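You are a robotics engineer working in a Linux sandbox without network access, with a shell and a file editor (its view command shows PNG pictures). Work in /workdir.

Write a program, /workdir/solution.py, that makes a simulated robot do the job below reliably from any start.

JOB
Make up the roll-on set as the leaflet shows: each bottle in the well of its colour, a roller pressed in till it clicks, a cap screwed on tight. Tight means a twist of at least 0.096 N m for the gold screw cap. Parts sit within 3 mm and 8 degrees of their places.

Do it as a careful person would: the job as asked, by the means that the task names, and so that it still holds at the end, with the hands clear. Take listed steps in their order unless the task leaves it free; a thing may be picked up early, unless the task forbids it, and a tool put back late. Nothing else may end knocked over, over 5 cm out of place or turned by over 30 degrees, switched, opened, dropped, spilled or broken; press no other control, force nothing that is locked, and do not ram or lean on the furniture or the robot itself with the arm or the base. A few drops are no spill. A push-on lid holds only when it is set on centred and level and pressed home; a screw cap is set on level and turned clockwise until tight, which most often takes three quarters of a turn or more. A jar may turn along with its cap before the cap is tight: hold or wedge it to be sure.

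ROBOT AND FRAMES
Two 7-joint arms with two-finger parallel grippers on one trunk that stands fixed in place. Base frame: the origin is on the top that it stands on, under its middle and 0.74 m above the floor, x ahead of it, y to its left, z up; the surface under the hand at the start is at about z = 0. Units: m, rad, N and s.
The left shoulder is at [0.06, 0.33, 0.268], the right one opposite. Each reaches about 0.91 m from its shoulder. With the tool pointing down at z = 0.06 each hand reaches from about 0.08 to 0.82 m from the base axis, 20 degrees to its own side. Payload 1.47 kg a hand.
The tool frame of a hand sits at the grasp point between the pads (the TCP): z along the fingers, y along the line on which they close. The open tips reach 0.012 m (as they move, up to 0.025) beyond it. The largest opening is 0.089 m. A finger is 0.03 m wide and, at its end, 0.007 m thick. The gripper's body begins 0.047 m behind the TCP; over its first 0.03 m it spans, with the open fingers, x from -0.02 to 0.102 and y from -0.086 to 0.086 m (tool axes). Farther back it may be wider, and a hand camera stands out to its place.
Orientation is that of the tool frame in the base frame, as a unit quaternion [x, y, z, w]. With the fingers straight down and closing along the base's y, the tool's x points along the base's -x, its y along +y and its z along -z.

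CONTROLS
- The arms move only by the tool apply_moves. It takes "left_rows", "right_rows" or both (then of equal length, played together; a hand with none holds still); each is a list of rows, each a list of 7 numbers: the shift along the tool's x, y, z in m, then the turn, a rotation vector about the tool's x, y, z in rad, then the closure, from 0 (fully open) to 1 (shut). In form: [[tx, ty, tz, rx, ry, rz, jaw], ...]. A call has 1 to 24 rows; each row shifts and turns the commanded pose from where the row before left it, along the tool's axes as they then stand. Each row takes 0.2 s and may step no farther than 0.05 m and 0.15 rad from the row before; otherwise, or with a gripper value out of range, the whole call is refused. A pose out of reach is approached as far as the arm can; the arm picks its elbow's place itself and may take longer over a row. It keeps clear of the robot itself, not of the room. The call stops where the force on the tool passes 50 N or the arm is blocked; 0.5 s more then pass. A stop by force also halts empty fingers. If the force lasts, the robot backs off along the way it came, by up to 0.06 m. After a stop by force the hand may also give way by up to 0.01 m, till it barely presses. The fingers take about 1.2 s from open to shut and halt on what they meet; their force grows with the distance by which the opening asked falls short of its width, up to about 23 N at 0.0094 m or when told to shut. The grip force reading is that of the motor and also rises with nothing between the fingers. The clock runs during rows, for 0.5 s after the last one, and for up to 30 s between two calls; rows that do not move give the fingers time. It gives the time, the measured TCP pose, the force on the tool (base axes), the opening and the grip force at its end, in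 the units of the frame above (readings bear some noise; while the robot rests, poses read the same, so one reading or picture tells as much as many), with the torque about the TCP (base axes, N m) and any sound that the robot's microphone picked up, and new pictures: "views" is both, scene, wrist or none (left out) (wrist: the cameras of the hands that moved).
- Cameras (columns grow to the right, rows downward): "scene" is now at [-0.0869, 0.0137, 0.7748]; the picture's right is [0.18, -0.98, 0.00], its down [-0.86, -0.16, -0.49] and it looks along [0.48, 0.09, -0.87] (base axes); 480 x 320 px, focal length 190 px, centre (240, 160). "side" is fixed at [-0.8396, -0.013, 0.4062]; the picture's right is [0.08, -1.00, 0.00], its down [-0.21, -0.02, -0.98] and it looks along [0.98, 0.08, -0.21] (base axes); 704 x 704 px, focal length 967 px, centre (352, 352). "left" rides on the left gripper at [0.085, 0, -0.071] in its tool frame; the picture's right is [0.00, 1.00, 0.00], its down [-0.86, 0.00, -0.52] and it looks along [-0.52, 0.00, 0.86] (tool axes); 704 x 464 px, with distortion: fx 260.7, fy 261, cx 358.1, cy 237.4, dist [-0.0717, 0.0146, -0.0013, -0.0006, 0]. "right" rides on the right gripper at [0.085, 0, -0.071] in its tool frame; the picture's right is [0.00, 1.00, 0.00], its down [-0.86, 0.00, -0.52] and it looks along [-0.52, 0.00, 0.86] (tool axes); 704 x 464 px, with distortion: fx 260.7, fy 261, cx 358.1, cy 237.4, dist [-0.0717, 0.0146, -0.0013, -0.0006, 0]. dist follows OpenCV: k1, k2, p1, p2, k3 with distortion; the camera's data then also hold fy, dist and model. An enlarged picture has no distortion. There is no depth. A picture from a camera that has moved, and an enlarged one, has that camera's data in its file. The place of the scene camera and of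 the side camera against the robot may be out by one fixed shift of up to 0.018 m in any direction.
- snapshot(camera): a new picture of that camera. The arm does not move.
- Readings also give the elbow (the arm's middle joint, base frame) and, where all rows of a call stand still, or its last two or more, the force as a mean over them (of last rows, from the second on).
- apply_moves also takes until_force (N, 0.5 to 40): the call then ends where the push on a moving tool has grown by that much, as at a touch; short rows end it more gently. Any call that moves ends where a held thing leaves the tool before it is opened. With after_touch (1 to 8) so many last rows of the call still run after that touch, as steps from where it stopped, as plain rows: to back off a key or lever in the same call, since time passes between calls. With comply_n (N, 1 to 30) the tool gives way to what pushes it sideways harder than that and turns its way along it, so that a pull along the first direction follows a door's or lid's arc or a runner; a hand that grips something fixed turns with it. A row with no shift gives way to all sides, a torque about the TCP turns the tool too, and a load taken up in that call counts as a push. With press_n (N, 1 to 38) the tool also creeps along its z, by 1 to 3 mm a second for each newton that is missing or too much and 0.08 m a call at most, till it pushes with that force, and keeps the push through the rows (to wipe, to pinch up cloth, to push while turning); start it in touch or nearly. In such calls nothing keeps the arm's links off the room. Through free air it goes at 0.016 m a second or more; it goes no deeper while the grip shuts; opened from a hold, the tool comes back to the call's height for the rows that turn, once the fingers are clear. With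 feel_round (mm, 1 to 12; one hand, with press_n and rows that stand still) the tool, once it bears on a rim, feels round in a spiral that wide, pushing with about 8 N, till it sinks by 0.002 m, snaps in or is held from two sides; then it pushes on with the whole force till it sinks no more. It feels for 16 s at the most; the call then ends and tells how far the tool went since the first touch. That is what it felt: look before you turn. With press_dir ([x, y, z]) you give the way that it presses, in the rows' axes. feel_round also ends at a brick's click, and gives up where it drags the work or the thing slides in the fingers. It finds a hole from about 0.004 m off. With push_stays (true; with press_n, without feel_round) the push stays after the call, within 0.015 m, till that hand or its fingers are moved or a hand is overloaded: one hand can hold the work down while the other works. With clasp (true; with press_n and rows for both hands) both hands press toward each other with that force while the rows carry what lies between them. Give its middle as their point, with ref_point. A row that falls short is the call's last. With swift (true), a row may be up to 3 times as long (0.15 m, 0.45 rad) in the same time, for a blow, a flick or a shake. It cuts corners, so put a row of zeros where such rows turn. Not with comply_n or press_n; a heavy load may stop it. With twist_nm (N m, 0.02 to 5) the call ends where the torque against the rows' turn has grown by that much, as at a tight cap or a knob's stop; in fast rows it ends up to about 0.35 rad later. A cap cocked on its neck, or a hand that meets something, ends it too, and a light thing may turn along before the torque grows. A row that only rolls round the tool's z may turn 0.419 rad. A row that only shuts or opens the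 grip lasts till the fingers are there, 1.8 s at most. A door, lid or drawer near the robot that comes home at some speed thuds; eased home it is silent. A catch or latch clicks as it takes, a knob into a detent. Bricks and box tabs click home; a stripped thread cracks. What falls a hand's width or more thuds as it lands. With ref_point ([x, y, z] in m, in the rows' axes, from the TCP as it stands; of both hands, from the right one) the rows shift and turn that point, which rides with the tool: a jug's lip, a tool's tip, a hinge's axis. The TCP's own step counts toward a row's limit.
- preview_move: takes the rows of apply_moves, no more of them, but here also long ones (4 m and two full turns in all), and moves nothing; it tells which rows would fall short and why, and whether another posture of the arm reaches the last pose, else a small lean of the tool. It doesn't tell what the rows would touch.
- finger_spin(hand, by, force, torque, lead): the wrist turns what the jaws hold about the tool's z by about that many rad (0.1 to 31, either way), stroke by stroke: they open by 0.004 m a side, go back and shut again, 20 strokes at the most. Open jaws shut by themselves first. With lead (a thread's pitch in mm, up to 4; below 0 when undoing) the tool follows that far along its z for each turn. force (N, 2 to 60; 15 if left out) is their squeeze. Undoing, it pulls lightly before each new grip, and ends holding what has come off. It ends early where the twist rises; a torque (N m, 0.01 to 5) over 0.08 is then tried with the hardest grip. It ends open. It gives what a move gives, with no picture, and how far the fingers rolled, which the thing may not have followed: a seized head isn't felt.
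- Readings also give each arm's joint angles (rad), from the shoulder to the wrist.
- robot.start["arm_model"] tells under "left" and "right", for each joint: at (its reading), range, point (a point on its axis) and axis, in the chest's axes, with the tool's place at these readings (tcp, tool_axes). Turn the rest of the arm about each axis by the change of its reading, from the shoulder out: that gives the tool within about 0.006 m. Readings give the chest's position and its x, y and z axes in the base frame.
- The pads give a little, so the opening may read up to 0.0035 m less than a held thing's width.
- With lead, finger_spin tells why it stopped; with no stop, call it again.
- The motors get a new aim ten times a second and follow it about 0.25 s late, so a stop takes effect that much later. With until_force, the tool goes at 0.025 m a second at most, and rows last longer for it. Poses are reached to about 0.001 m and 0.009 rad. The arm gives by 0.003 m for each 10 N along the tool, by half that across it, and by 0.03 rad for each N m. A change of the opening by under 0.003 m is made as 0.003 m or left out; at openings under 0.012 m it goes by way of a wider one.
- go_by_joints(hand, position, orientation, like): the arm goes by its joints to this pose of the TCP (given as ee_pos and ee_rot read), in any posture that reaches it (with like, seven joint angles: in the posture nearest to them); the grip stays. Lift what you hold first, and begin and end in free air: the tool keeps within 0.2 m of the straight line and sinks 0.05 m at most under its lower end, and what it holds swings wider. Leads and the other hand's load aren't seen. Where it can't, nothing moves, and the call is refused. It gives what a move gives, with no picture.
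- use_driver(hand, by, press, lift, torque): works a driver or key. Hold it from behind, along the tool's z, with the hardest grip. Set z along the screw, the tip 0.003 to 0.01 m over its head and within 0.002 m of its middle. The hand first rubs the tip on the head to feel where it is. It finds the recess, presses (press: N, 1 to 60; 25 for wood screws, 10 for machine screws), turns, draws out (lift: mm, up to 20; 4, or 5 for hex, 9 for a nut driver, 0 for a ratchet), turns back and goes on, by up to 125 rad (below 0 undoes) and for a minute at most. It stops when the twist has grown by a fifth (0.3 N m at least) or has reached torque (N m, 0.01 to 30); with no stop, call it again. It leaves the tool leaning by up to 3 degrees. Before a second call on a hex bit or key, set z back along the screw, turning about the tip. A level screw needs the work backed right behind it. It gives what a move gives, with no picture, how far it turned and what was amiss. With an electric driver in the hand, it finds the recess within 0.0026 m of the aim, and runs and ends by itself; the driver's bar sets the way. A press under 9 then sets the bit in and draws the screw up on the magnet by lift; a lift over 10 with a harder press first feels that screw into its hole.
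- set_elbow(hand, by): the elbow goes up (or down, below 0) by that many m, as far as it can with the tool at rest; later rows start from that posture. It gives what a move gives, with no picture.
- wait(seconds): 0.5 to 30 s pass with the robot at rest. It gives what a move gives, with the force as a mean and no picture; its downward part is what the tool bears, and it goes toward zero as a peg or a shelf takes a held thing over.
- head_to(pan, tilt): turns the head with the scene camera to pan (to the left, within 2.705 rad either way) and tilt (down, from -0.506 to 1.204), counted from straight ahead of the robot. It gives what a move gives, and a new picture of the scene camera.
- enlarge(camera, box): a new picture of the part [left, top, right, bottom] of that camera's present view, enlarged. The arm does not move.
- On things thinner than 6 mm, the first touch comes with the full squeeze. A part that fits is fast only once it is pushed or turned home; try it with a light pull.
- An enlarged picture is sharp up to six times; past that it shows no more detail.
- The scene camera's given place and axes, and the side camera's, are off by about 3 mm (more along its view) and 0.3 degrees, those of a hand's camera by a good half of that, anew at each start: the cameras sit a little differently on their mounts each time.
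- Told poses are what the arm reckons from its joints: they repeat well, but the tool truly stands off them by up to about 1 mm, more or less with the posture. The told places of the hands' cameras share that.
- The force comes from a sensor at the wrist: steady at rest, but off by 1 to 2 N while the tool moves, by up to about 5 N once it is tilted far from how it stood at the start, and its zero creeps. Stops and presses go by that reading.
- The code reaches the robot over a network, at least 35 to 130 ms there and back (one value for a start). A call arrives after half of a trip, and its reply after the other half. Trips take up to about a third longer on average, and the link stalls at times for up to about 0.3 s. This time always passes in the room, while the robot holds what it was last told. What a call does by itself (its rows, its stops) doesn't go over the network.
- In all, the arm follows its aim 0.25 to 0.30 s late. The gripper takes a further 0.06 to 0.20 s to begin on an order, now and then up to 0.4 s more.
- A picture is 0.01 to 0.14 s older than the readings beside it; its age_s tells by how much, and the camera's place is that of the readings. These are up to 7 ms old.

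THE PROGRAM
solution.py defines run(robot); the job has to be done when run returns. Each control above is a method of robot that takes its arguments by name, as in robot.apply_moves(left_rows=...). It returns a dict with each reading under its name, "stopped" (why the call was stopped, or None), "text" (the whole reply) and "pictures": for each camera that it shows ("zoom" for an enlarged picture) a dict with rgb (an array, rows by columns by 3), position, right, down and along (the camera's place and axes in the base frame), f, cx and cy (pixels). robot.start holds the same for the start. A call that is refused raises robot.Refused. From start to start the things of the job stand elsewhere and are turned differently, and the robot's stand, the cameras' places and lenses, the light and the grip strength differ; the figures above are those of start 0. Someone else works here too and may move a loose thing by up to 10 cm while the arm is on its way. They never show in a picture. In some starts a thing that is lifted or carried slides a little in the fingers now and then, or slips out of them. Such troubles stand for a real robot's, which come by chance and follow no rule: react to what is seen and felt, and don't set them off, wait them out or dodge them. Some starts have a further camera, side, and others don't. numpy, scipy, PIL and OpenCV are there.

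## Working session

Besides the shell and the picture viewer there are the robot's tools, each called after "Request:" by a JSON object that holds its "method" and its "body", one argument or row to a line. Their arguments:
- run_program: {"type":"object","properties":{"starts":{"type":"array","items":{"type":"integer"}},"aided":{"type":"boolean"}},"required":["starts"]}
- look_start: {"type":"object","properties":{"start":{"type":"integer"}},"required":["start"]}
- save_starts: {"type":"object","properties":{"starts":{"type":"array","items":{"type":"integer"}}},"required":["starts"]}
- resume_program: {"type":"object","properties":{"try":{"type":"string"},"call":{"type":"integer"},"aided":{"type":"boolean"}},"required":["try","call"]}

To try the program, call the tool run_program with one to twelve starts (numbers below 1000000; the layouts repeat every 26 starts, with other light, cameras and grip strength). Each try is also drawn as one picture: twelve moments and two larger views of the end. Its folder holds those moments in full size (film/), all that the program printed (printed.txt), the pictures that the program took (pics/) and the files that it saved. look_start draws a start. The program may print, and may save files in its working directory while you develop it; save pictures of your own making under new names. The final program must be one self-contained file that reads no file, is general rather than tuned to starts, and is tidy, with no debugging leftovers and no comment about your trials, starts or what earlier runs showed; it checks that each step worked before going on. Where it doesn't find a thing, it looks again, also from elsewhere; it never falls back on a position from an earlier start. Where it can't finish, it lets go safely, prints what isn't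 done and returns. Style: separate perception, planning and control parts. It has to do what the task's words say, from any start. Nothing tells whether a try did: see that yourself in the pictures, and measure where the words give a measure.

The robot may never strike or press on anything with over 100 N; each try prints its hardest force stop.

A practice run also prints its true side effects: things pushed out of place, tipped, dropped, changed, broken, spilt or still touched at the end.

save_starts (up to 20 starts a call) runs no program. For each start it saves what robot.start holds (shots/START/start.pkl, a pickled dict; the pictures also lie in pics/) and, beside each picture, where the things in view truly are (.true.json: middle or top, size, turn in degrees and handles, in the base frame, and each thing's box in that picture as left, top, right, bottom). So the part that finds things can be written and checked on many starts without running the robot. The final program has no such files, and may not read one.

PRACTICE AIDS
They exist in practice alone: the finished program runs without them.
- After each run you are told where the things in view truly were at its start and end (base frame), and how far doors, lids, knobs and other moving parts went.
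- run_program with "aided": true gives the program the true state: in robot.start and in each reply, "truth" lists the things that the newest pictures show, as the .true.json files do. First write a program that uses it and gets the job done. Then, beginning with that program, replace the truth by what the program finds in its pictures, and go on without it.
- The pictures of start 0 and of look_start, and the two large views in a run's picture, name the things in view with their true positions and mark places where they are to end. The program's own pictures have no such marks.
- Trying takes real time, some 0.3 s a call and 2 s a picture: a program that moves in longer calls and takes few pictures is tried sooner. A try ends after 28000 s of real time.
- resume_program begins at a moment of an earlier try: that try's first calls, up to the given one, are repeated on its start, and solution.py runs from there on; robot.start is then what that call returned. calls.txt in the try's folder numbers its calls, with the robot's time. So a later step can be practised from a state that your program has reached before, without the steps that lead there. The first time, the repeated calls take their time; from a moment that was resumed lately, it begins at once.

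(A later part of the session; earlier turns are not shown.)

```bash
cd /workdir; cat dev/src/50_plan.py
```

```text
OTHER = {"left": "right", "right": "left"}
FIT, PASS, SHIFT, PUSH = "fit", "pass", "shift", "push"
LEAST_COSTS = {FIT: 0, PASS: 1, SHIFT: 4, PUSH: 6}
HOVER = 0.08
STANDOFF = 0.055
OPEN_PLACE = np.array([0.04, 0.15, 0])


@dataclass(eq=False)
class Grasps:
    """Holds on a part that share a use and a width; `tools` are the tool's poses in the part's frame.

    The use is to FIT the part from above, to PASS it to the other hand, or just to SHIFT it into the open.
    The open fingers have to clear `span`, and they shut to `width`.
    """
    use: str
    span: float
    width: float
    tools: np.ndarray
    costs: np.ndarray


def all_round(kind, use, span, width, holds):
    """Grasps from (tool, cost) pairs, repeated round the part's axis."""
    rolls = np.array([pose(rotation=turn(Z, roll * DEG)) for roll in range(0, 360, 15 if kind.round else 90)])
    tools, costs = map(np.array, zip(*holds))
    return Grasps(use, span, width, (rolls[:, None] @ tools).reshape(-1, 4, 4), np.tile(costs, len(rolls)) + LEAST_COSTS[use])


def pad_pose(pitch, tip, width):
    """The tool's pose with the middle of its fingertips at `tip`; pitch 0 is from the top, 90 degrees from the side."""
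    return pose(tip, turn(Y, pitch + np.pi)) @ pose((0, 0, -tip_reach(width)))


@functools.cache
def direct_grasps(kind):
    """Holds on the upper portion along the axis, and holds on the lower portion that leave the upper one free."""
    upper_width, lower_width, widest = kind.widths
    fitting = [(pad_pose(0, (kind.upper + short) * Z, upper_width), 100 * short)
               for short in np.array((0, 1.5, 3.5) if kind is ROLLERS else (0, 5)) * MM]
    pitches = {ROLLERS: (90, 180), CAPS: (90, 105, 165, 180), BOTTLES: (90, 105, 120, 135)}[kind]
    depths = {ROLLERS: (6, 4.5), CAPS: (8, 5), BOTTLES: (8, 3.5, -1)}[kind]
    passing = []
    for degrees, depth in itertools.product(pitches, depths):
        pitch = degrees * DEG
        corner = -depth * MM * (135 - degrees) / 45 if degrees < 150 else FINGER_HALF_WIDTH * (degrees - 120) / 60
        tip = corner + FINGER_HALF_WIDTH * np.cos(pitch), 0, kind.lower - FINGER_HALF_WIDTH * np.sin(pitch)
        cost = 0.08 * (depths[0] - depth) + 0.02 * min(degrees - 90, 180 - degrees)
        passing.append((pad_pose(pitch, tip, lower_width) @ pose(rotation=turn(Z, np.pi)), cost))
    span = max(lower_width, widest - 3 * MM)
    return all_round(kind, FIT, upper_width, upper_width, fitting), all_round(kind, PASS, span, lower_width, passing)


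@functools.cache
def shifting_grasps(kind):
    """Holds across the middle from any side, and holds from one flat end to the other."""
    middle, families = (-2.2 * MM if kind is ROLLERS else 0) * Z, []
    for endwise in (False,) if kind is ROLLERS else (False, True):
        width, holds = kind.length if endwise else kind.widths[2], []
        for pitch, flipped, depth, aside in itertools.product(
                (90,) if endwise else range(0, 181, 15), (False, True), (7, 5), (0, -4, 4, -8, 8, -11, 11)):
            tool = pose(middle, turn(X, endwise * 90 * DEG)) @ pad_pose(pitch * DEG, (0, 0, 0), width)
            cost = 0.1 * (7 - depth) + 0.006 * aside ** 2 + 0.6 * endwise
            holds.append((tool @ pose((aside * MM, 0, depth * MM), turn(Z, np.pi * flipped)), cost))
        families.append(all_round(kind, SHIFT, width, width, holds))
    return families


def backed_off(tool, distance):
    return tool @ pose((0, 0, -distance))


def short_of(tool):
    """Where a taking hand waits: back and to one side, so that its camera sees the part from two ways as it comes."""
    return tool @ pose((-0.025, 0, -STANDOFF))


@dataclass(eq=False)
class Pick:
    """A plan to take up a part, or to push it by `shove`; `hold` is the tool's pose in the part's frame.

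    The arm goes by its joints to `posture`, where the tool is `back` short of the hold, and slides on from there.
    """
    part: Part
    use: str
    hold: np.ndarray
    width: float
    opening: float
    cost: float
    shove: np.ndarray = field(default_factory=lambda: np.zeros(3))
    side: str = None
    posture: np.ndarray = None
    back: float = HOVER

    @property
    def tool(self):
        return self.part.pose @ self.hold


def roomy(tools, costs, bodies, hand, also=np.zeros((0, 4))):
    """The indices and costs of the best tool poses for which a hand has room, also on its way in."""
    leans = np.arccos(np.clip(-tools[:, 2, 2], -1, 1))
    sweep = np.vstack([hand - (0, 0, back, 0) for back in (0, 0.012, 0.035, HOVER)] + [also])
    sweep[:, 3] += 0.03 * np.maximum(-sweep[:, 2], 0)
    kept = np.flatnonzero(leans < 50 * DEG)
    for spheres, most in ((hand[hand[:, 2] > hand[:, 2].max() - 3 * MM], 400), (hand, 150), (sweep, 40)):
        gaps = gaps_to(bodies, placed(tools[kept], spheres), spheres[:, 3], horizon=0.004)
        totals = costs[kept] + 2 * leans[kept] ** 2 + 0.5 * np.maximum(3 - gaps / MM, 0)
        order = [i for i in np.argsort(totals) if gaps[i] > 1.2 * MM][:most]
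        kept, totals = kept[order], totals[order]
    return zip(kept, totals)


def clear_picks(part, grasps, bodies):
    """The picks among these grasps for which the hand has room as it comes in open and then shuts."""
    tools, shut, picks = part.pose @ grasps.tools, hand_spheres(grasps.width, fine=True), []
    for slack, cramped in ((0.012, 0), (0.007, 0.4), (0.004, 1.2)):
        opening = min(grasps.span + slack, FULL_OPENING)
        picks += [Pick(part, grasps.use, grasps.tools[i], grasps.width, opening, cost)
                  for i, cost in roomy(tools, grasps.costs + cramped, bodies, hand_spheres(opening, fine=True), shut)]
    return picks


# Rings of points that mark out the room which a hand needs over a place.
FUNNEL = np.array([radius * heading(angle) + height * Z for angle in np.arange(16) * np.pi / 8 for radius, height in
                   np.array([(15, 4), (28, 4), (41, 4), (54, 4), (60, 40), (90, 90), (130, 140)]) * MM])


def crowding(bodies, places):
    """The share of the hand's room over each place that things take up."""
    points = (places[:, None] + FUNNEL).reshape(-1, 1, 3)
    return (gaps_to(bodies, points, 0) < 2 * MM).reshape(len(places), -1).mean(1)


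def pushing_tools(part, way):
    """Tool poses, with their costs, for shut fingertips that stand behind a part and face the way it is to go."""
    heights, across = to_world(part.pose, part.solid.corners)[:, 2], np.cross(Z, way)
    height = min(np.ptp(heights), 0.028)
    rear = -(part.solid.corners @ (way @ part.pose[:3, :3])).min()
    tips = fingers(0).corners
    leans = [turn(way, lean * DEG) for lean in (0, 20, -20, 35, -35, 47, -47)] + [turn(across, lean * DEG) for lean in (25, -25)]
    for lean, facing in itertools.product(leans, (across, -across)):
        rotation = lean @ frame(-Z, facing)
        depths = tips @ rotation[2]
        lowest = rotation @ tips[depths < depths.min() + MM].mean(0)
        for level, behind, aside in itertools.product((0.3, 0.5, 0.75), (4, 7, 10, 13), (0, 5, -5, 10, -10)):
            tip = part.centre * (1, 1, 0) + (heights.min() + level * height) * Z - (rear + behind * MM) * way + aside * MM * across
            yield pose(tip - lowest, rotation), 2 * abs(level - 0.4) + 0.005 * aside ** 2


def clear_pushes(part, bodies, open_place):
    """Ways to push a part toward where there is more room."""
    corners, runs, shoves, picks = to_world(part.pose, part.solid.corners), np.arange(17) * 0.005, [], []
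    foot = np.r_[part.centre[:2], corners[:, 2].min()]
    for way in map(heading, np.arange(24) * 15 * DEG):
        gaps = gaps_to(bodies, corners[corners[:, 2] > foot[2] + 3 * MM] + runs[:, None, None] * way, 0)
        ends = foot + np.outer(runs[np.cumprod(gaps > min(gaps[0], 1.5 * MM) - 0.5 * MM) > 0][5:], way)
        if len(ends):
            costs = 10 * crowding(bodies, ends) + 6 * (norm(ends - open_place) - norm(foot - open_place)) + 5 * norm(ends - foot)
            shoves.append((costs.min(), ends[costs.argmin()] - foot))
    hand = hand_spheres(0, fine=True)
    for cost, shove in sorted(shoves, key=lambda pair: pair[0])[:12]:
        tools, costs = map(np.array, zip(*pushing_tools(part, unit(shove))))
        for i, total in roomy(tools, costs + LEAST_COSTS[PUSH] + cost, bodies + [part], hand):
            track = np.array([shifted(tools[i], share * shove) for share in np.linspace(0, 1, 7)])
            if gaps_to(bodies, placed(track, hand), hand[:, 3]).min() > 1.2 * MM:
                picks.append(Pick(part, PUSH, inverse(part.pose) @ tools[i], 0, 0, total, shove))
    return picks


class Planner:
    """Chooses holds, postures and places for the two arms in a scene."""

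    def __init__(self, arms, scene):
        self.arms, self.scene = arms, scene
        self.meetings = {}

    def space(self, side, spheres=None, other=None):
        """The room for one arm; without `other`, the other arm is taken to make way."""
        if other is None:
            other = self.arms[OTHER[side]].shoulder[None], Arm.LINK_RADII[:1] + ARM_BERTH
        spheres = hand_spheres(0.04) if spheres is None else spheres
        return Space(self.arms[side], spheres, self.scene.bodies(), self.scene.robot_bodies, other)

    def picks(self, part, use):
        bodies = self.scene.bodies(but=part)
        if use == PUSH:
            return clear_pushes(part, bodies, to_world(self.scene.board, OPEN_PLACE))
        families = shifting_grasps(part.kind) if use == SHIFT else direct_grasps(part.kind)
        return [pick for grasps in families if grasps.use == use for pick in clear_picks(part, grasps, bodies)]

    def pick(self, parts, postures, shunned=(), uses=tuple(LEAST_COSTS)):
        """The best way to get at one of these parts, or None; ways like the shunned picks cost more."""
        best, least = None, np.inf
        for use in uses:
            picks = [pick for part in parts if least > LEAST_COSTS[use] + 0.8 for pick in self.picks(part, use)]
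            for pick, side in itertools.product(sorted(picks, key=lambda pick: pick.cost)[:300], postures):
                cost = pick.cost + sum(3 * likeness(pick.tool, other.tool) for other in shunned if (other.side, other.use) == (side, use))
                for back, detour in ((HOVER, 0), (2 * HOVER, 0.8)):
                    if cost + detour + 0.3 < least:
                        posture, effort = self.space(side, hand_spheres(pick.opening)).best_posture(
                            backed_off(pick.tool, back), postures[side], then=[pick.tool, shifted(pick.tool, pick.shove)])
                        if cost + detour + 0.4 * effort < least and self.berth(side, posture, postures) is not None:
                            least = cost + detour + 0.4 * effort
                            best = replace(pick, cost=least, side=side, posture=posture, back=back)
        return best

    def meeting_tools(self, load):
        """Poses for the giving tool such that both tools lean alike, with a cost for each place."""
        axis = load[:3, 2]
        pitch = angle_between(Z, -axis)
        places = itertools.product((0.2, 0.27, 0.34, 0.41), (-0.12, -0.04, 0.04, 0.12, 0.2, 0.28), (0.11, 0.15, 0.2, 0.27, 0.34))
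        for place, way, skew in itertools.product(places, np.arange(0, 360, 30) * DEG, (0, -20 * DEG, 20 * DEG)):
            along = np.sin(pitch / 2 + skew) * heading(way) - np.cos(pitch / 2 + skew) * Z
            rotation = frame(along, -Z)
            over_stand = FURNITURE["stand"].distance(to_local(self.scene.board, np.array([place]) * (1, 1, 0)))[0] < 0.03
            yield pose(place - rotation @ load[:3, 3], rotation), 8 * place[2] + abs(skew) + 0.7 * over_stand

    def ranked_meetings(self, giver, load, kind):
        """Meeting places with their costs, in the order of their ease for both arms; it is kept for like holds."""
        key = giver, round(angle_between(Z, load[:3, 2]) / (15 * DEG))
        if key not in self.meetings:
            toward, ranked = unit(self.arms[OTHER[giver]].shoulder - self.arms[giver].shoulder), []
            for tool, cost in self.meeting_tools(load):
                if unit(tool[:3, 2] * (1, 1, 0)) @ toward > 0.4:
                    tools = tool, taking_tools(tool, tool @ load, kind)[0]
                    for side, goal in zip((giver, OTHER[giver]), tools):
                        cost += awkwardness(self.arms[side].postures(goal, 0.2)).min(initial=np.inf)
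                    ranked.append((cost, tool))
            self.meetings[key] = sorted((pair for pair in ranked if np.isfinite(pair[0])), key=lambda pair: pair[0])
        return self.meetings[key]

    def meetings_for(self, giver, load, postures):
        """Costs, postures of the giver, and postures of the taker short of the part, for passing on a held part."""
        taker, kind = OTHER[giver], load.kind
        giving = np.vstack([hand_spheres(kind.widths[1] + 0.012), cover(load)])
        taking, space = hand_spheres(kind.widths[2] + 0.012), self.space(giver, giving)
        for cost, tool in self.ranked_meetings(giver, load.pose, kind)[:300]:
            if gaps_to(space.bodies, placed(tool[None], giving), giving[:, 3])[0] < 0.02:
                continue
            give, effort = space.best_posture(tool, postures[giver], 0.02, then=[backed_off(tool, STANDOFF)])
            if give is None:
                continue
            other = self.space(taker, taking, space.occupied(give, ARM_BERTH))
            retreat = self.arms[giver].follow(give, backed_off(tool, STANDOFF))
            for goal in taking_tools(tool, tool @ load.pose, kind):
                take, other_effort = other.best_posture(short_of(goal), postures[taker], 0.02, then=[goal])
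                if take is None or not hands_clear(tool, giving, goal, taking):
                    continue
                gaps = (other.gaps(take)[0], self.space(giver, giving, other.occupied(take, ARM_BERTH)).gaps(retreat)[0],
                        self.space(taker, taking).gaps(self.arms[taker].follow(take, goal), sliding=True)[0] - 0.008)
                if min(gaps) > 0.008:
                    yield cost + 0.3 * (effort + other_effort) + 30 * np.maximum(0.045 - np.array(gaps), 0).sum(), give, take

    def meetings_by_ease(self, giver, load, postures):
        found = itertools.islice(self.meetings_for(giver, load, postures), 16)
        return [meeting[1:] for meeting in sorted(found, key=lambda meeting: meeting[0])]

    def parks(self, side):
        """Postures in which an arm waits high above the table."""
        arm, space = self.arms[side], self.space(side, hand_spheres(FULL_OPENING))
        outward = np.sign(arm.shoulder[1])
        for degrees, radius in itertools.product((-10, 10, -30, 50, 100), (0.3, 0.26)):
            way = heading(outward * degrees * DEG)
            postures = arm.postures(pose(arm.shoulder * (1, 1, 0) + radius * way + 0.33 * Z, frame(-Z, -way)))
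            for posture in postures[np.argsort(awkwardness(postures))[:1]]:
                if space.gaps(posture)[0] > 0.025:
                    yield posture

    def berth(self, side, posture, postures):
        """A posture for the other arm, its present one if that will do, that leaves room for this one's."""
        other = OTHER[side]
        centres, radii = self.space(side, hand_spheres(FULL_OPENING)).occupied(posture)
        for berth in itertools.chain([postures[other]], self.parks(other)):
            if gaps_between(centres[None], radii, *self.space(other, hand_spheres(FULL_OPENING)).occupied(berth))[0] > 0.03 + ARM_BERTH:
                return berth
        return None

    def reach(self, side, tools, start, spheres=None, back=HOVER):
        """Of several tool poses, the easiest to come down to, and the posture `back` short of it."""
        space, options = self.space(side, spheres), []
        for tool, cost in tools:
            posture, effort = space.best_posture(backed_off(tool, back), start, then=[tool])
            if posture is not None and space.gaps(posture)[0] > 0.01:
                options.append((cost + effort, tool, posture))
        return min(options, key=lambda option: option[0])[1:] if options else (None, None)

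    def open_places(self):
        """Places on the table in front of the board where a part can be laid, the roomiest and most central first."""
        offsets = np.array(list(itertools.product(np.arange(-0.2, 0.25, 0.02), np.arange(-0.02, 0.1, 0.02), [0.0])))
        places = to_world(self.scene.board, OPEN_PLACE + offsets)
        return places[np.argsort(crowding(self.scene.bodies(), places) + 0.05 * norm(offsets))]


def resting_pose(part, place):
    """The pose in which a part rests at a place, turned as little as may be from its present one."""
    rest = min(part.kind.rests, key=lambda rest: abs(rest - angle_between(part.axis, Z)))
    axis = np.cos(rest) * Z + np.sin(rest) * unit(part.axis * (1, 1, 0))
    rotation = turn(unit(np.cross(part.axis, axis)), angle_between(part.axis, axis)) @ part.pose[:3, :3]
    return pose(place + resting_height(part.kind, rotation) * Z, rotation)


def yawed(at, angle):
    return pose(at[:3, 3], turn(Z, angle) @ at[:3, :3])


def likeness(a, b):
    return np.exp(-(norm(a[:3, 3] - b[:3, 3]) / 0.03) ** 2 - (norm(rotation_between(a, b)) / 0.6) ** 2)


def taking_tools(giving_tool, held, kind):
    """The two poses in which the other hand takes a part's upper portion, closing across the giver's fingers."""
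    reach = to_local(held, to_world(giving_tool, fingers(kind.widths[1]).corners))
    top = reach[norm(reach[:, :2]) < 0.035, 2].max()
    tip = held @ pose((0, 0, max(kind.upper, top + 3 * MM) + tip_reach(kind.widths[0])))
    return [pose(tip[:3, 3], frame(-tip[:3, 2], sign * giving_tool[:3, 1])) for sign in (1, -1)]


def hands_clear(tool, spheres, other_tool, other_spheres):
    """Whether two hands keep apart, leaving aside their fingertips, which interlace."""
    bulk, other_bulk = (hand[hand[:, 2] < -0.03] for hand in (spheres, other_spheres))
    return gaps_between(placed(tool[None], bulk), bulk[:, 3], placed(other_tool[None], other_bulk)[0], other_bulk[:, 3])[0] > 0.008
```

```bash
cd /workdir; cat dev/src/60_control.py
```

```text
# ======================================================================================
# CONTROL
# ======================================================================================

class Trouble(Exception):
    """A step did not work out."""


class NoWay(Trouble):
    """An arm found no clear way to a posture."""


class Hand:
    """One arm with its gripper and its camera. `load` is the part it holds, in the tool frame."""

    def __init__(self, robot, side):
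        self.robot, self.side = robot, side
        self.arm = Arm(robot.start["arm_model"][side], np.array(robot.start["chest position"]))
        self.lens = robot.start["pictures"][side]
        self.camera = Camera()
        self.read(robot.start)
        self.aim, self.asked_opening = self.pose, FULL_OPENING
        self.load, self.load_width = None, 0.0

    def read(self, reply):
        self.pose = pose(reply[f"{self.side}_ee_pos"], Rotation.from_quat(reply[f"{self.side}_ee_rot"]).as_matrix())
        self.posture = np.array(reply[f"{self.side}_joint angles"])
        self.opening = reply[f"{self.side}_opening"]
        self.force = np.array(reply[f"{self.side}_ft_force"])
        self.moment = np.array(reply[f"{self.side}_moment"])
        return reply

    def settle(self, reply, aim=None):
        """Keep track of the commanded pose and of the load; after a stop or a push, only the measured pose is known."""
        astray = aim is None or reply["stopped"] or norm(aim[:3, 3] - self.pose[:3, 3]) > 1.2 * MM \
            or norm(rotation_between(aim, self.pose)) > 0.012
        self.aim = self.pose if astray else aim
        if self.load is not None and not self.holds(self.load_width):
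            lost, self.load = self.load, None
            raise Trouble(f"the {lost.name} left the {self.side} hand")
        return reply

    def rest(self):
        self.settle(self.read(self.robot.wait(seconds=1)))

    def go(self, posture, tool=None, halvings=2):
        """Turn the joints evenly to a posture, in halves if need be; tell whether the arm got there."""
        tool = self.arm.tool(posture) if tool is None else tool
        try:
            reply = self.read(self.robot.go_by_joints(
                hand=self.side, position=tool[:3, 3].tolist(), like=posture.tolist(),
                orientation=Rotation.from_matrix(tool[:3, :3]).as_quat().tolist()))
        except self.robot.Refused:
            return halvings and self.go((self.posture + posture) / 2, None, halvings - 1) and self.go(posture, tool, halvings - 1)
        if self.settle(reply, tool)["stopped"]:
            raise Trouble(f"the {self.side} arm was stopped: {reply['stopped']}")
        return np.abs(self.posture - posture).max() < 0.5

    def spheres(self):
        hand = hand_spheres(self.opening)
        return hand if self.load is None else np.vstack([hand, cover(self.load)])

    def fingers(self):
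        return Body("fingers", fingers(self.opening), self.pose)

    def held(self):
        """The part in the hand, in the base frame."""
        return Part(self.load.colour, self.pose @ self.load.pose)

    def holds(self, width):
        return width - 0.005 < self.opening < width + 0.009

    def height_over(self, goal):
        return self.pose[2, 3] - goal[2, 3]

    def rows(self, goal, step):
        turning = rotation_between(self.aim, goal)
        shift = goal[:3, 3] - self.aim[:3, 3]
        count = int(min(24, max(norm(shift) / step, norm(turning) / 0.12) + 1))
        stages = [between(self.aim, goal, i / count) for i in range(count)]
        return [[*(shift / count @ stage[:3, :3]), *(turning / count), self.closure] for stage in stages]

    @property
    def closure(self):
        return float(np.clip(1 - self.asked_opening / FULL_OPENING, 0, 1))

    def play(self, rows, **options):
        rows = np.array(rows, float).tolist()
        return self.read(self.robot.apply_moves(**{f"{self.side}_rows": rows}, **options))

    def slide(self, goal, step=0.025, **options):
        """Move the tool straight to a pose, and tell whether it got there without a stop."""
        return not self.settle(self.play(self.rows(goal, step), **options), goal)["stopped"]

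    def press(self, force, rows):
        """Creep straight down, or push with this force, giving way to the sides; tell whether something snapped."""
        reply = self.settle(self.play([[0, 0, 0, 0, 0, 0, self.closure]] * rows, press_n=force, comply_n=1,
                                      press_dir=(-self.pose[2, :3]).tolist()))
        return any(sound in line for line in reply["text"].splitlines() if "heard" in line for sound in ("snap", "click"))

    def sink(self, force, floor=-np.inf):
        """Push straight down until the tool sinks no more or is under the height `floor`."""
        for _ in range(4):
            before = self.pose[2, 3]
            self.press(force, 14)
            if self.pose[2, 3] < floor or before - self.pose[2, 3] < 1.5 * MM:
                return

    def spin(self, angle, torque):
        """Turn what stands between the fingers along its thread, and return by how much."""
        reply = self.settle(self.read(self.robot.finger_spin(
            hand=self.side, by=angle, torque=torque, lead=float(np.sign(angle)) * THREAD_PITCH / MM)))
        self.asked_opening = self.opening
        return abs(reply["fingers rolled"])

    def twist(self, torque):
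        """Roll the shut tool on by small steps, and tell whether it comes to exert this torque."""
        before = self.moment
        for _ in range(8):
            self.slide(self.aim @ pose(rotation=turn(Z, 0.04)))
            if abs((self.moment - before) @ self.pose[:3, 2]) > torque:
                return True
        return False

    def touch_down(self, goal, step=0.025):
        """Move the tool toward a pose until it touches something, and ease off."""
        if not self.slide(goal, step, until_force=3):
            self.slide(shifted(self.aim, 0.8 * MM * Z))

    def grip(self, opening):
        self.asked_opening = opening
        self.play([[0, 0, 0, 0, 0, 0, self.closure]])

    def grasp(self, load, width):
        """Shut the fingers on a part, and tell whether they met it."""
        self.grip(0)
        if self.holds(width):
            self.load, self.load_width = load, self.opening
        return self.load is not None

    def release(self, slack=0.012):
        self.load = None
        self.grip(min(self.opening + slack, FULL_OPENING))

    def look(self):
        return View(self.robot.snapshot(camera=self.side)["pictures"][self.side], self.camera)

    def zoom(self, point, radius):
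        """An enlarged picture of the ball about a point."""
        local = to_local(self.pose @ CAMERA_MOUNT, point)
        lens, (height, width) = self.lens, self.lens["rgb"].shape[:2]
        plane = local[:2] / max(local[2], 0.01)
        squared = min(plane @ plane, 3.0)
        pixel = (lens["cx"], lens["cy"]) + lens["f"] * plane * (1 + lens["dist"][0] * squared + lens["dist"][1] * squared ** 2)
        half = np.clip(lens["f"] * radius * np.sqrt(1 + squared) / max(local[2], 0.01) / height, 1 / 12, 0.49)
        half = half * np.array([width, height])
        pixel = np.clip(pixel, half, (width, height) - half)
        box = np.r_[pixel - half, pixel + half].round().astype(int).tolist()
        return View(self.robot.enlarge(camera=self.side, box=box)["pictures"]["zoom"], self.camera)


class Arms:
    """Moves the two arms through the room, clear of things and of each other."""

    def __init__(self, robot, hands, planner):
        self.robot, self.hands, self.planner = robot, hands, planner
        self.seeds = itertools.count()

    def postures(self):
        return {side: hand.posture for side, hand in self.hands.items()}

    def other(self, hand):
        return self.hands[OTHER[hand.side]]

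    def room(self, hand):
        other = self.other(hand)
        occupied = self.planner.space(other.side, other.spheres()).occupied(other.posture, ARM_BERTH)
        return self.planner.space(hand.side, hand.spheres(), occupied)

    def travel(self, hand, posture, tool=None):
        """Take a hand to a posture while the other one stays where it is; after a refusal, by a wider way."""
        for margin in (0.018, 0.033, 0.048):
            path = self.room(hand).path(hand.posture, posture, margin, next(self.seeds))
            if path and all(hand.go(waypoint) for waypoint in path[:-1]) and hand.go(posture, tool):
                return
        raise NoWay(f"there is no clear way for the {hand.side} arm")

    def bring(self, hand, posture, tool=None):
        """Take a hand to a posture, once the other one has made way."""
        other = self.other(hand)
        berth = self.planner.berth(hand.side, posture, self.postures())
        try:
            if berth is not None and berth is not other.posture:
                self.travel(other, berth)
            self.travel(hand, posture, tool)
        except NoWay:
            self.park(hand)
            self.park(other, [] if berth is None else [berth])
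            self.travel(hand, posture, tool)

    def park(self, hand, preferred=()):
        """Take a hand high above the table, if there is a way."""
        for posture in [*preferred, *self.planner.parks(hand.side)][:4]:
            if np.abs(posture - hand.posture).max() < 0.2:
                return
            if self.room(hand).gaps(posture)[0] > 0.02:
                with contextlib.suppress(NoWay):
                    return self.travel(hand, posture)

    def turn_head_from(self, place):
        """Turn the head so that the plate under its mast shows its narrow side to a place."""
        mast, bearing = self.planner.scene.mast, np.arctan2(place[1], place[0])
        if abs(heading(bearing) @ mast.pose[:3, 0]) > 0.35:
            for hand in self.hands.values():
                self.park(hand)
            pan = bearing - np.copysign(np.pi / 2, bearing)
            reply = self.robot.head_to(pan=float(pan), tilt=self.robot.start["head pan, tilt"][1])
            mast.pose = pose(rotation=turn(Z, reply["head pan, tilt"][0]))
```

```bash
cd /workdir; cat dev/src/70_job.py
```

```text
# ======================================================================================
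# JOB
# ======================================================================================

class Surveyor:
    """Looks the table over with the hands' cameras and keeps the scene up to date."""

    LOOKOUTS = (("left", 0.3, 0.18), ("right", 0.3, -0.12), ("left", 0.45, 0.25), ("right", 0.42, -0.02))
    STATIONS = ((0.2, 0.045, 1), (-0.18, 0.045, 1), (0.17, -0.05, -1), (-0.15, -0.05, -1))
    SPARE_STATIONS = ((0.32, 0.2, 1), (-0.03, 0.12, 1), (-0.3, -0.1, -1), (0.36, -0.1, -1), (0, 0, -1), (0.1, 0.12, -1))

    def __init__(self, arms, planner, scene):
        self.arms, self.planner, self.scene = arms, planner, scene

    def find_board(self):
        for side, x, y in self.LOOKOUTS:
            hand = self.arms.hands[side]
            _, posture = self.planner.reach(side, [(pose((x, y, 0.34), frame(-Z, -X)), 0)], hand.posture, back=0)
            if posture is None:
                continue
            self.arms.bring(hand, posture)
            view = hand.look()
            found = find_stand(view)
            if found:
                self.scene.board, self.scene.wells = refine_stand([view], *found).pose, found[1]
                return
        raise Trouble("the stand was not found")

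    def visit(self, u, v, facing, hands=None):
        """Bring a hand to a station over the board, and return it; each hand has its own end of the board."""
        board = self.scene.board
        tool = board @ pose((u, v, 0.32), frame(-Z, facing * Y))
        for hand in hands or sorted(self.arms.hands.values(), key=lambda hand: -u * to_local(board, hand.arm.shoulder)[0]):
            _, posture = self.planner.reach(hand.side, [(tool, 0)], hand.posture, back=0)
            if posture is not None:
                self.arms.bring(hand, posture)
                return hand
        return None

    def calibrate(self, hand):
        """Learn the camera's white from the marble, and its place from the fingertips; return a view."""
        for station in sorted(self.STATIONS, key=lambda station: (-station[2], station[0] * hand.arm.shoulder[1] < 0)):
            if self.visit(*station, hands=[hand]):
                hand.camera.white = white_of(hand.look(), self.scene.board)
                offset, share = camera_offset(hand.zoom(hand.pose[:3, 3], 0.055), hand.opening)
                if share > 0.35:
                    hand.camera.offset = offset
                    return hand.look()
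        raise Trouble(f"the {hand.side} camera could not be calibrated")

    def first_survey(self):
        self.find_board()
        self.take_stock([self.calibrate(hand) for hand in self.arms.hands.values()])

    def second_survey(self):
        """Find everything anew, as it may have been moved."""
        for _ in range(2):
            views = [hand.look() for hand in (self.visit(*station) for station in self.STATIONS[:2]) if hand]
            for view in views:
                view.screens = self.scene.fitted()
            if views and refine_stand(views, self.scene.board, self.scene.wells).share > 0.5:
                return self.take_stock(views)
            self.find_board()
        raise Trouble("the stand is not seen clearly")

    def take_stock(self, views):
        """Place the board and the leaflet by views from in front of them, then find all loose parts."""
        self.scene.board = refine_stand(views, self.scene.board, self.scene.wells).pose
        self.scene.leaflet = find_leaflet(views, self.scene.board) or self.scene.leaflet
        self.survey(list(KIND_OF_COLOUR))

    def survey(self, colours, stations=STATIONS):
        """Find the loose parts of these colours anew."""
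        scene, taken, places = self.scene, [], []
        others = [part for part in scene.loose if part.colour not in colours]
        known = scene.known() + others
        for u, v, facing in stations:
            hand = self.visit(u, v, facing)
            if hand is None:
                continue
            wide, zooms, centres = hand.look(), [], []
            fresh = [wide.on_level(pixel, 0.02) for colour in colours for pixel in spots(wide, colour, scene.board, known)]
            places = fresh + places
            for place in places:
                near = abs(to_local(scene.board, place)[0] - 1.5 * u) < 0.3 or stations is not self.STATIONS
                if near and wide.shows(wide.project(place), 8) and all(norm(place - centre) > 0.022 for centre in centres):
                    centres.append(place)
                    zooms.append(hand.zoom(place, 0.055))
            taken.append((wide, zooms))
        scene.loose = others + find_parts(colours, taken, scene.board, known)

    def loose(self, colour):
        """The loose parts of a colour; where none is known, look again, also from elsewhere."""
        for stations in (None, self.STATIONS, self.SPARE_STATIONS):
            if stations:
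                self.survey([colour], stations)
            parts = [part for part in self.scene.loose if part.colour == colour]
            if parts:
                return parts
        raise Trouble(f"no {colour} {KIND_OF_COLOUR[colour].name} was found")

    def look_again(self, missing):
        """Look for a part that a close view did not show; if it then seems to be there after all, from more places."""
        self.survey([missing.colour])
        if any(norm(part.centre - missing.centre) < 0.005 for part in self.scene.loose):
            self.survey([missing.colour], self.STATIONS + self.SPARE_STATIONS)

    def forget(self, colour):
        self.scene.loose = [part for part in self.scene.loose if part.colour != colour]


class Handler:
    """Takes parts up and turns them, by passing them on, laying them down or pushing them, until they can be fitted."""

    def __init__(self, arms, planner, scene, surveyor):
        self.arms, self.planner, self.scene, self.surveyor = arms, planner, scene, surveyor
        self.failed_picks = []

    def fetch(self, colour):
        """Return a hand that holds a part of this colour from the top."""
        for _ in range(10):
            self.empty_hands()
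            pick = self.choose(colour)
            hand = self.arms.hands[pick.side]
            try:
                self.approach(hand, pick)
            except NoWay:
                self.failed_picks.append(pick)
                continue
            pick = self.confirmed(hand, pick)
            if pick and pick.use == PUSH:
                self.push(hand, pick)
            elif pick:
                self.take_up(hand, pick)
                if pick.use != SHIFT:
                    return hand if pick.use == FIT else self.pass_on(hand)
        raise Trouble(f"no {colour} {KIND_OF_COLOUR[colour].name} could be taken up")

    def choose(self, colour):
        parts = self.surveyor.loose(colour)
        pick = self.planner.pick(parts, self.arms.postures(), self.failed_picks)
        nearest = pick.part if pick else min(parts, key=lambda part: norm(part.centre))
        if norm(nearest.centre) < 0.14 and (pick is None or pick.cost > 3):
            self.arms.turn_head_from(nearest.centre)
            pick = self.planner.pick(parts, self.arms.postures(), self.failed_picks)
        if pick is None:
            raise Trouble(f"there is no room to take up the {nearest.name}")
        return pick

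    def approach(self, hand, pick):
        hand.grip(pick.opening)
        self.arms.bring(hand, pick.posture, backed_off(pick.tool, pick.back))
        if pick.back > HOVER:
            hand.slide(backed_off(pick.tool, HOVER))

    def confirmed(self, hand, pick):
        """The pick as a close look corrects it; None if the part is gone or lies the other way round."""
        view = hand.zoom(pick.part.centre, 0.75 * pick.part.kind.length + 0.005)
        view.screens = [hand.fingers(), *self.scene.bodies(but=pick.part)]
        part = refit(pick.part, view)
        if part is None:
            self.retreat(hand, pick)
            self.failed_picks.append(pick)
            self.surveyor.look_again(pick.part)
            return None
        righted = right_way_round(part, [view], doubt=0.12) if pick.use in (FIT, PASS) else part
        self.scene.loose[self.scene.loose.index(pick.part)] = righted
        if righted is not part:
            self.retreat(hand, pick)
            return None
        return replace(pick, part=part)

    def retreat(self, hand, pick, step=0.025):
        hand.slide(backed_off(pick.tool, pick.back), step)

    def seize(self, hand, pick):
        """Come in and shut the fingers; tell whether they hold the part."""
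        hand.slide(backed_off(pick.tool, 0.05))
        arrived = hand.slide(pick.tool, until_force=4) or norm(hand.pose[:3, 3] - pick.tool[:3, 3]) < 2.5 * MM
        if arrived and hand.grasp(Part(pick.part.colour, inverse(pick.hold)), pick.width):
            return True
        hand.grip(pick.opening)
        self.retreat(hand, pick)
        return False

    def take_up(self, hand, pick):
        if not self.seize(hand, pick):
            self.failed_picks.append(pick)
            raise Trouble(f"the {hand.side} hand missed the {pick.part.name}")
        self.scene.loose.remove(pick.part)
        self.retreat(hand, pick, step=0.012)

    def grope(self, part):
        """Feel for a part that may sit at this pose unseen; return the hand that then holds it there, or None."""
        self.empty_hands()
        pick = self.planner.pick([part], self.arms.postures(), uses=[FIT])
        if pick is None:
            return None
        hand = self.arms.hands[pick.side]
        self.approach(hand, pick)
        return hand if self.seize(hand, pick) else None

    def push(self, hand, pick):
        """Push a part slowly out of a cramped place."""
        self.failed_picks.append(pick)
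        hand.slide(backed_off(pick.tool, 0.04))
        hand.touch_down(pick.tool)
        hand.slide(shifted(hand.aim, pick.shove), step=0.002, until_force=5)
        hand.slide(backed_off(shifted(hand.aim, -0.003 * unit(pick.shove)), pick.back))
        hand.grip(0.04)
        self.surveyor.forget(pick.part.colour)

    def meet(self, giver, taker):
        """Bring the two hands together for a pass."""
        for give, take in self.planner.meetings_by_ease(giver.side, giver.load, self.arms.postures())[:4]:
            with contextlib.suppress(NoWay):
                self.arms.bring(giver, give)
                return self.arms.travel(taker, take)
        raise Trouble(f"there is no place to pass the {giver.load.name} on")

    def pass_on(self, giver):
        """Pass the held part to the other hand, which takes it from the top; return that hand."""
        taker, kind = self.arms.other(giver), giver.load.kind
        taker.grip(kind.widths[2] + 0.010)
        self.meet(giver, taker)
        part, views = giver.held(), []
        for _ in range(2):
            views.append(taker.zoom(part.centre, 0.6 * kind.length + 0.008))
            views[-1].screens = [giver.fingers(), taker.fingers()]
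            part = fit_held(giver.held(), giver.pose, views, spread((2.5, 1.5, 2.5), (1, 6, 1)))
            tool = min(taking_tools(giver.pose, part.pose, kind), key=lambda tool: norm(rotation_between(taker.pose, tool)))
            taker.slide(backed_off(tool, kind.length / 2 - kind.upper + 0.008))
        arrived = taker.slide(tool, until_force=4) or norm(taker.pose[:3, 3] - tool[:3, 3]) < 2.5 * MM
        if not (arrived and taker.grasp(Part(part.colour, inverse(tool) @ part.pose), kind.widths[0])):
            taker.grip(kind.widths[2] + 0.010)
            taker.slide(backed_off(tool, STANDOFF))
            raise Trouble(f"the {taker.side} hand did not get the {part.name}")
        giver.release(kind.widths[2] + 0.010 - giver.opening)
        giver.slide(backed_off(giver.aim, STANDOFF))
        self.arms.park(giver)
        return taker

    def empty_hands(self):
        for hand in self.arms.hands.values():
            if hand.load is not None:
                self.lay_down(hand)

    def lay_down(self, hand):
        """Lay the held part down gently where there is room round it."""
        load = hand.load
        hanging = Part(load.colour, pose(rotation=frame(-Z, -X)) @ load.pose)
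        for place in self.planner.open_places()[:24:2]:
            tools = [(yawed(resting_pose(hanging, place), yaw * DEG) @ inverse(load.pose), 0) for yaw in range(0, 360, 45)]
            tool, posture = self.planner.reach(hand.side, tools, hand.posture, hand.spheres())
            if tool is not None:
                with contextlib.suppress(NoWay):
                    self.arms.bring(hand, posture, backed_off(tool, HOVER))
                    break
        else:
            raise Trouble(f"there is no room to lay the {load.name} down")
        hand.slide(shifted(tool, 0.035 * Z))
        hand.touch_down(shifted(tool, -0.004 * Z), step=0.002)
        hand.release(0.014)
        hand.slide(backed_off(hand.aim, HOVER))
        self.surveyor.forget(load.colour)
```

```bash
cd /workdir; cat dev/src/75_fit.py; cat dev/src/36_scene.py
```

```text
class Fitter:
    """Does the leaflet's three steps: seats a bottle, presses a roller in, screws a cap on."""

    SEARCH = np.array([(0, 0), (1, 0), (-1, 0), (0, 1), (0, -1), (2, 0), (-2, 0), (1.2, 1), (-1.2, -1), (1.2, -1), (-1.2, 1)])
    TIGHT, AIMED_TORQUE = 0.125, 0.14
    THREAD_ANGLE = 2 * np.pi * (CAP_LOOSE - CAP_HOME) / THREAD_PITCH

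    def __init__(self, arms, planner, scene, handler):
        self.arms, self.planner, self.scene, self.handler = arms, planner, scene, handler
        self.lost_over = set()

    def set_in(self, colour, oil, height, rise, rim, entered):
        """Bring a part to its place `height` over the middle of an oil's bottle; return the hand and the tool's goal.

        A part that left the hand over this place may have fallen into it, so the hand first feels for it there.
        """
        if (colour, oil) in self.lost_over:
            self.lost_over.remove((colour, oil))
            hand = self.handler.grope(Part(colour, self.scene.well(oil) @ pose(height * Z)))
            if hand:
                return hand, hand.aim
        hand = self.handler.fetch(colour)
        if colour == "gold":
            self.arms.park(self.arms.other(hand))
        try:
            goal = self.line_up(hand, oil, height, rise)
            self.feel_in(hand, goal, rim, entered)
        finally:
            if hand.load is None:
                self.lost_over.add((colour, oil))
        return hand, goal

    def line_up(self, hand, colour, height, rise):
        """Hover over a well and look; return the tool pose that puts the held part `height` over the bottle's middle."""
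        scene, kind = self.scene, hand.load.kind

        def tools(well):
            yaws = np.arange(0, 360, 30 if kind.round else 90) * DEG
            return [well @ pose(height * Z, turn(Z, yaw)) @ inverse(hand.load.pose) for yaw in yaws]

        rated = [(tool, 2 * tool[:3, 0] @ scene.board[:3, 1]) for tool in tools(scene.well(colour))]
        tool, posture = self.planner.reach(hand.side, rated, hand.posture, hand.spheres(), back=rise)
        if tool is None:
            raise Trouble(f"the {hand.side} hand cannot reach the {colour} well")
        self.arms.bring(hand, posture, backed_off(tool, rise))
        view = hand.zoom(hand.held().centre, 0.6 * kind.length + 0.008)
        view.screens = [hand.fingers()]
        held = fit_held(hand.held(), hand.pose, [view], spread((0.5, 0.3, 2), (0.5, 1, 0.5)))
        hand.load = Part(held.colour, inverse(hand.pose) @ held.pose)
        view = hand.zoom(scene.well(colour)[:3, 3], 0.075)
        view.screens = [hand.fingers(), held, *scene.fitted()]
        found = refine_stand([view], scene.board, scene.wells, close=True)
        if sorted(found.shares)[-2] < GOOD_SHARE:
            raise Trouble("the stand is not where it was")
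        well = found.pose @ inverse(scene.board) @ scene.well(colour)
        scene.board = pose(found.pose[:3, 3] * (1, 1, 0), frame(Z, found.pose[:3, 0]))
        return min(tools(pose(well[:3, 3], scene.board[:3, :3])), key=lambda other: norm(rotation_between(tool, other)))

    def feel_in(self, hand, goal, rim, entered):
        """Lower the held part until it is no more than `entered` over its goal; from a rim, try a little to the side."""
        for offset in self.SEARCH * 2.2 * MM:
            aim = goal @ pose((*offset, 0))
            hand.slide(shifted(aim, (rim + 0.012) * Z))
            hand.slide(shifted(aim, (rim - 0.002) * Z), until_force=2)
            hand.sink(4, floor=goal[2, 3] + entered)
            if hand.height_over(goal) < -0.008:
                raise Trouble(f"there is nothing under the {hand.load.name}")
            if hand.height_over(goal) < entered:
                return
            hand.slide(shifted(hand.aim, 0.012 * Z))
        raise Trouble(f"the {hand.load.name} did not go into its place")

    def leave(self, hand):
        hand.release()
        hand.slide(shifted(hand.aim, 0.06 * Z))

    def seat_bottle(self, oil):
        hand, goal = self.set_in(oil, oil, height=0, rise=0.105, rim=STAND_TOP - WELL_FLOOR, entered=0.011)
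        hand.sink(6)
        if hand.height_over(goal) > 8 * MM:
            raise Trouble(f"the {oil} bottle stuck in its well")
        self.leave(hand)

    def press_roller(self, oil):
        hand, _ = self.set_in("pale", oil, height=ROLLER_HOME, rise=0.05, rim=0.0095, entered=0.0055)
        if not any(hand.press(force, 6) for force in range(9, 31, 3)):
            raise Trouble(f"the roller did not click into the {oil} bottle")
        hand.slide(shifted(hand.aim, 0.004 * Z))
        self.leave(hand)

    def screw_cap(self, oil):
        hand, goal = self.set_in("gold", oil, height=CAP_LOOSE, rise=0.056, rim=0.017, entered=0.011)
        width, grip_height = CAPS.widths[0], CAPS.upper + tip_reach(CAPS.widths[0])
        place = to_world(goal, hand.load.centre)
        hand.release(0.010)
        hand.slide(pose(place + grip_height * Z, frame(-Z, goal[:3, 0])))
        turned = 0
        for _ in range(4):
            turned += hand.spin(1.2 * self.THREAD_ANGLE, self.AIMED_TORQUE)
            hand.grip(0)
            if not hand.holds(width):
                raise Trouble(f"the cap fell off the {oil} bottle")
            if hand.twist(self.TIGHT):
                if turned > 0.6 * self.THREAD_ANGLE:
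                    return self.leave(hand)
                break
        hand.spin(-1.3 * self.THREAD_ANGLE, 0.3)
        hand.grasp(Part("gold", pose(grip_height * Z, turn(X, np.pi))), width)
        raise Trouble(f"the cap did not screw tight onto the {oil} bottle")


class Job:
    """Works through the leaflet, step by step, and recovers from what goes wrong."""

    ROUNDS, TRIES, MOST_SETBACKS = 3, 2, 20

    def __init__(self, robot):
        self.hands = {side: Hand(robot, side) for side in OTHER}
        arms = {side: hand.arm for side, hand in self.hands.items()}
        self.scene = Scene(arms.values(), robot.start["head pan, tilt"][0])
        planner = Planner(arms, self.scene)
        self.arms = Arms(robot, self.hands, planner)
        self.surveyor = Surveyor(self.arms, planner, self.scene)
        self.handler = Handler(self.arms, planner, self.scene, self.surveyor)
        self.fitter = Fitter(self.arms, planner, self.scene, self.handler)
        self.steps = self.fitter.seat_bottle, self.fitter.press_roller, self.fitter.screw_cap
        self.failures, self.setbacks = (Trouble, robot.Refused, ValueError, cv2.error), 0

    def attempt(self, action, *arguments):
        """Do something, and tell whether it worked."""
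        try:
            action(*arguments)
        except self.failures as trouble:
            print(f"Setback: {trouble}")
            self.setbacks += 1
            return False
        return True

    def do(self):
        if not any(self.attempt(self.surveyor.first_survey) for _ in range(3)):
            return
        for done, step in enumerate(self.steps):
            for _, oil, _ in itertools.product(range(self.ROUNDS), OIL_COLOURS, range(self.TRIES)):
                if self.scene.stacks[oil] == done and self.setbacks < self.MOST_SETBACKS:
                    if self.attempt(step, oil):
                        self.scene.stacks[oil] += 1
                    else:
                        self.recover()

    def recover(self):
        """Draw the hands back, lay down what they hold, and look the table over anew."""
        for hand in self.hands.values():
            self.attempt(hand.rest)
            if hand.load is None:
                self.attempt(hand.release)
            if hand.pose[2, 3] < 0.2:
                self.attempt(hand.slide, backed_off(hand.aim, 0.06))
        self.attempt(self.handler.empty_hands)
        self.attempt(self.surveyor.second_survey)

    def finish(self):
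        """Leave the hands empty and clear of the table, and report."""
        self.attempt(self.handler.empty_hands)
        for hand in self.hands.values():
            self.attempt(self.arms.park, hand)
        lacking = [f"{colour}: {', '.join(('bottle', 'roller', 'cap')[count:])}" for colour, count in self.scene.stacks.items() if count < 3]
        print(f"Not done - {'; '.join(lacking)}" if lacking else "The set is made up.")


def run(robot):
    job = Job(robot)
    job.do()
    job.finish()
class Scene:
    """What is known of the table: the furniture, the loose parts and how many parts are fitted in each well."""

    def __init__(self, arms, head_pan):
        self.mast = Body("mast", MAST, pose(rotation=turn(Z, head_pan)))
        self.robot_bodies = [self.mast] + [arm.foot for arm in arms]
        self.board, self.wells = None, {}
        self.leaflet = Body("unseen things", UNSEEN, np.eye(4))
        self.loose = []
        self.stacks = dict.fromkeys(OIL_COLOURS, 0)

    def furniture(self):
        if self.board is None:
            return [self.leaflet, *self.robot_bodies]
        return [Body(name, solid, self.board) for name, solid in FURNITURE.items()] + [self.leaflet, *self.robot_bodies]

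    def fitted(self):
        return [Part(colour, self.well(oil) @ pose(height * Z)) for oil, count in self.stacks.items()
                for colour, height in ((oil, 0), ("pale", ROLLER_HOME), ("gold", CAP_HOME))[:count]]

    def bodies(self, but=None):
        return self.furniture() + self.fitted() + [part for part in self.loose if part is not but]

    def known(self):
        """The bodies that stay put and whose colours could be taken for those of a loose part."""
        frames = [Body("well frame", well_frame(offset), shifted(self.board, STAND_TOP * Z)) for offset in self.wells.values()]
        return frames + [self.leaflet, *self.robot_bodies, *self.fitted()]

    def well(self, colour):
        """The pose of a bottle that stands in the well of a colour."""
        return self.board @ pose((self.wells[colour], 0, WELL_FLOOR + BOTTLES.length / 2))
```

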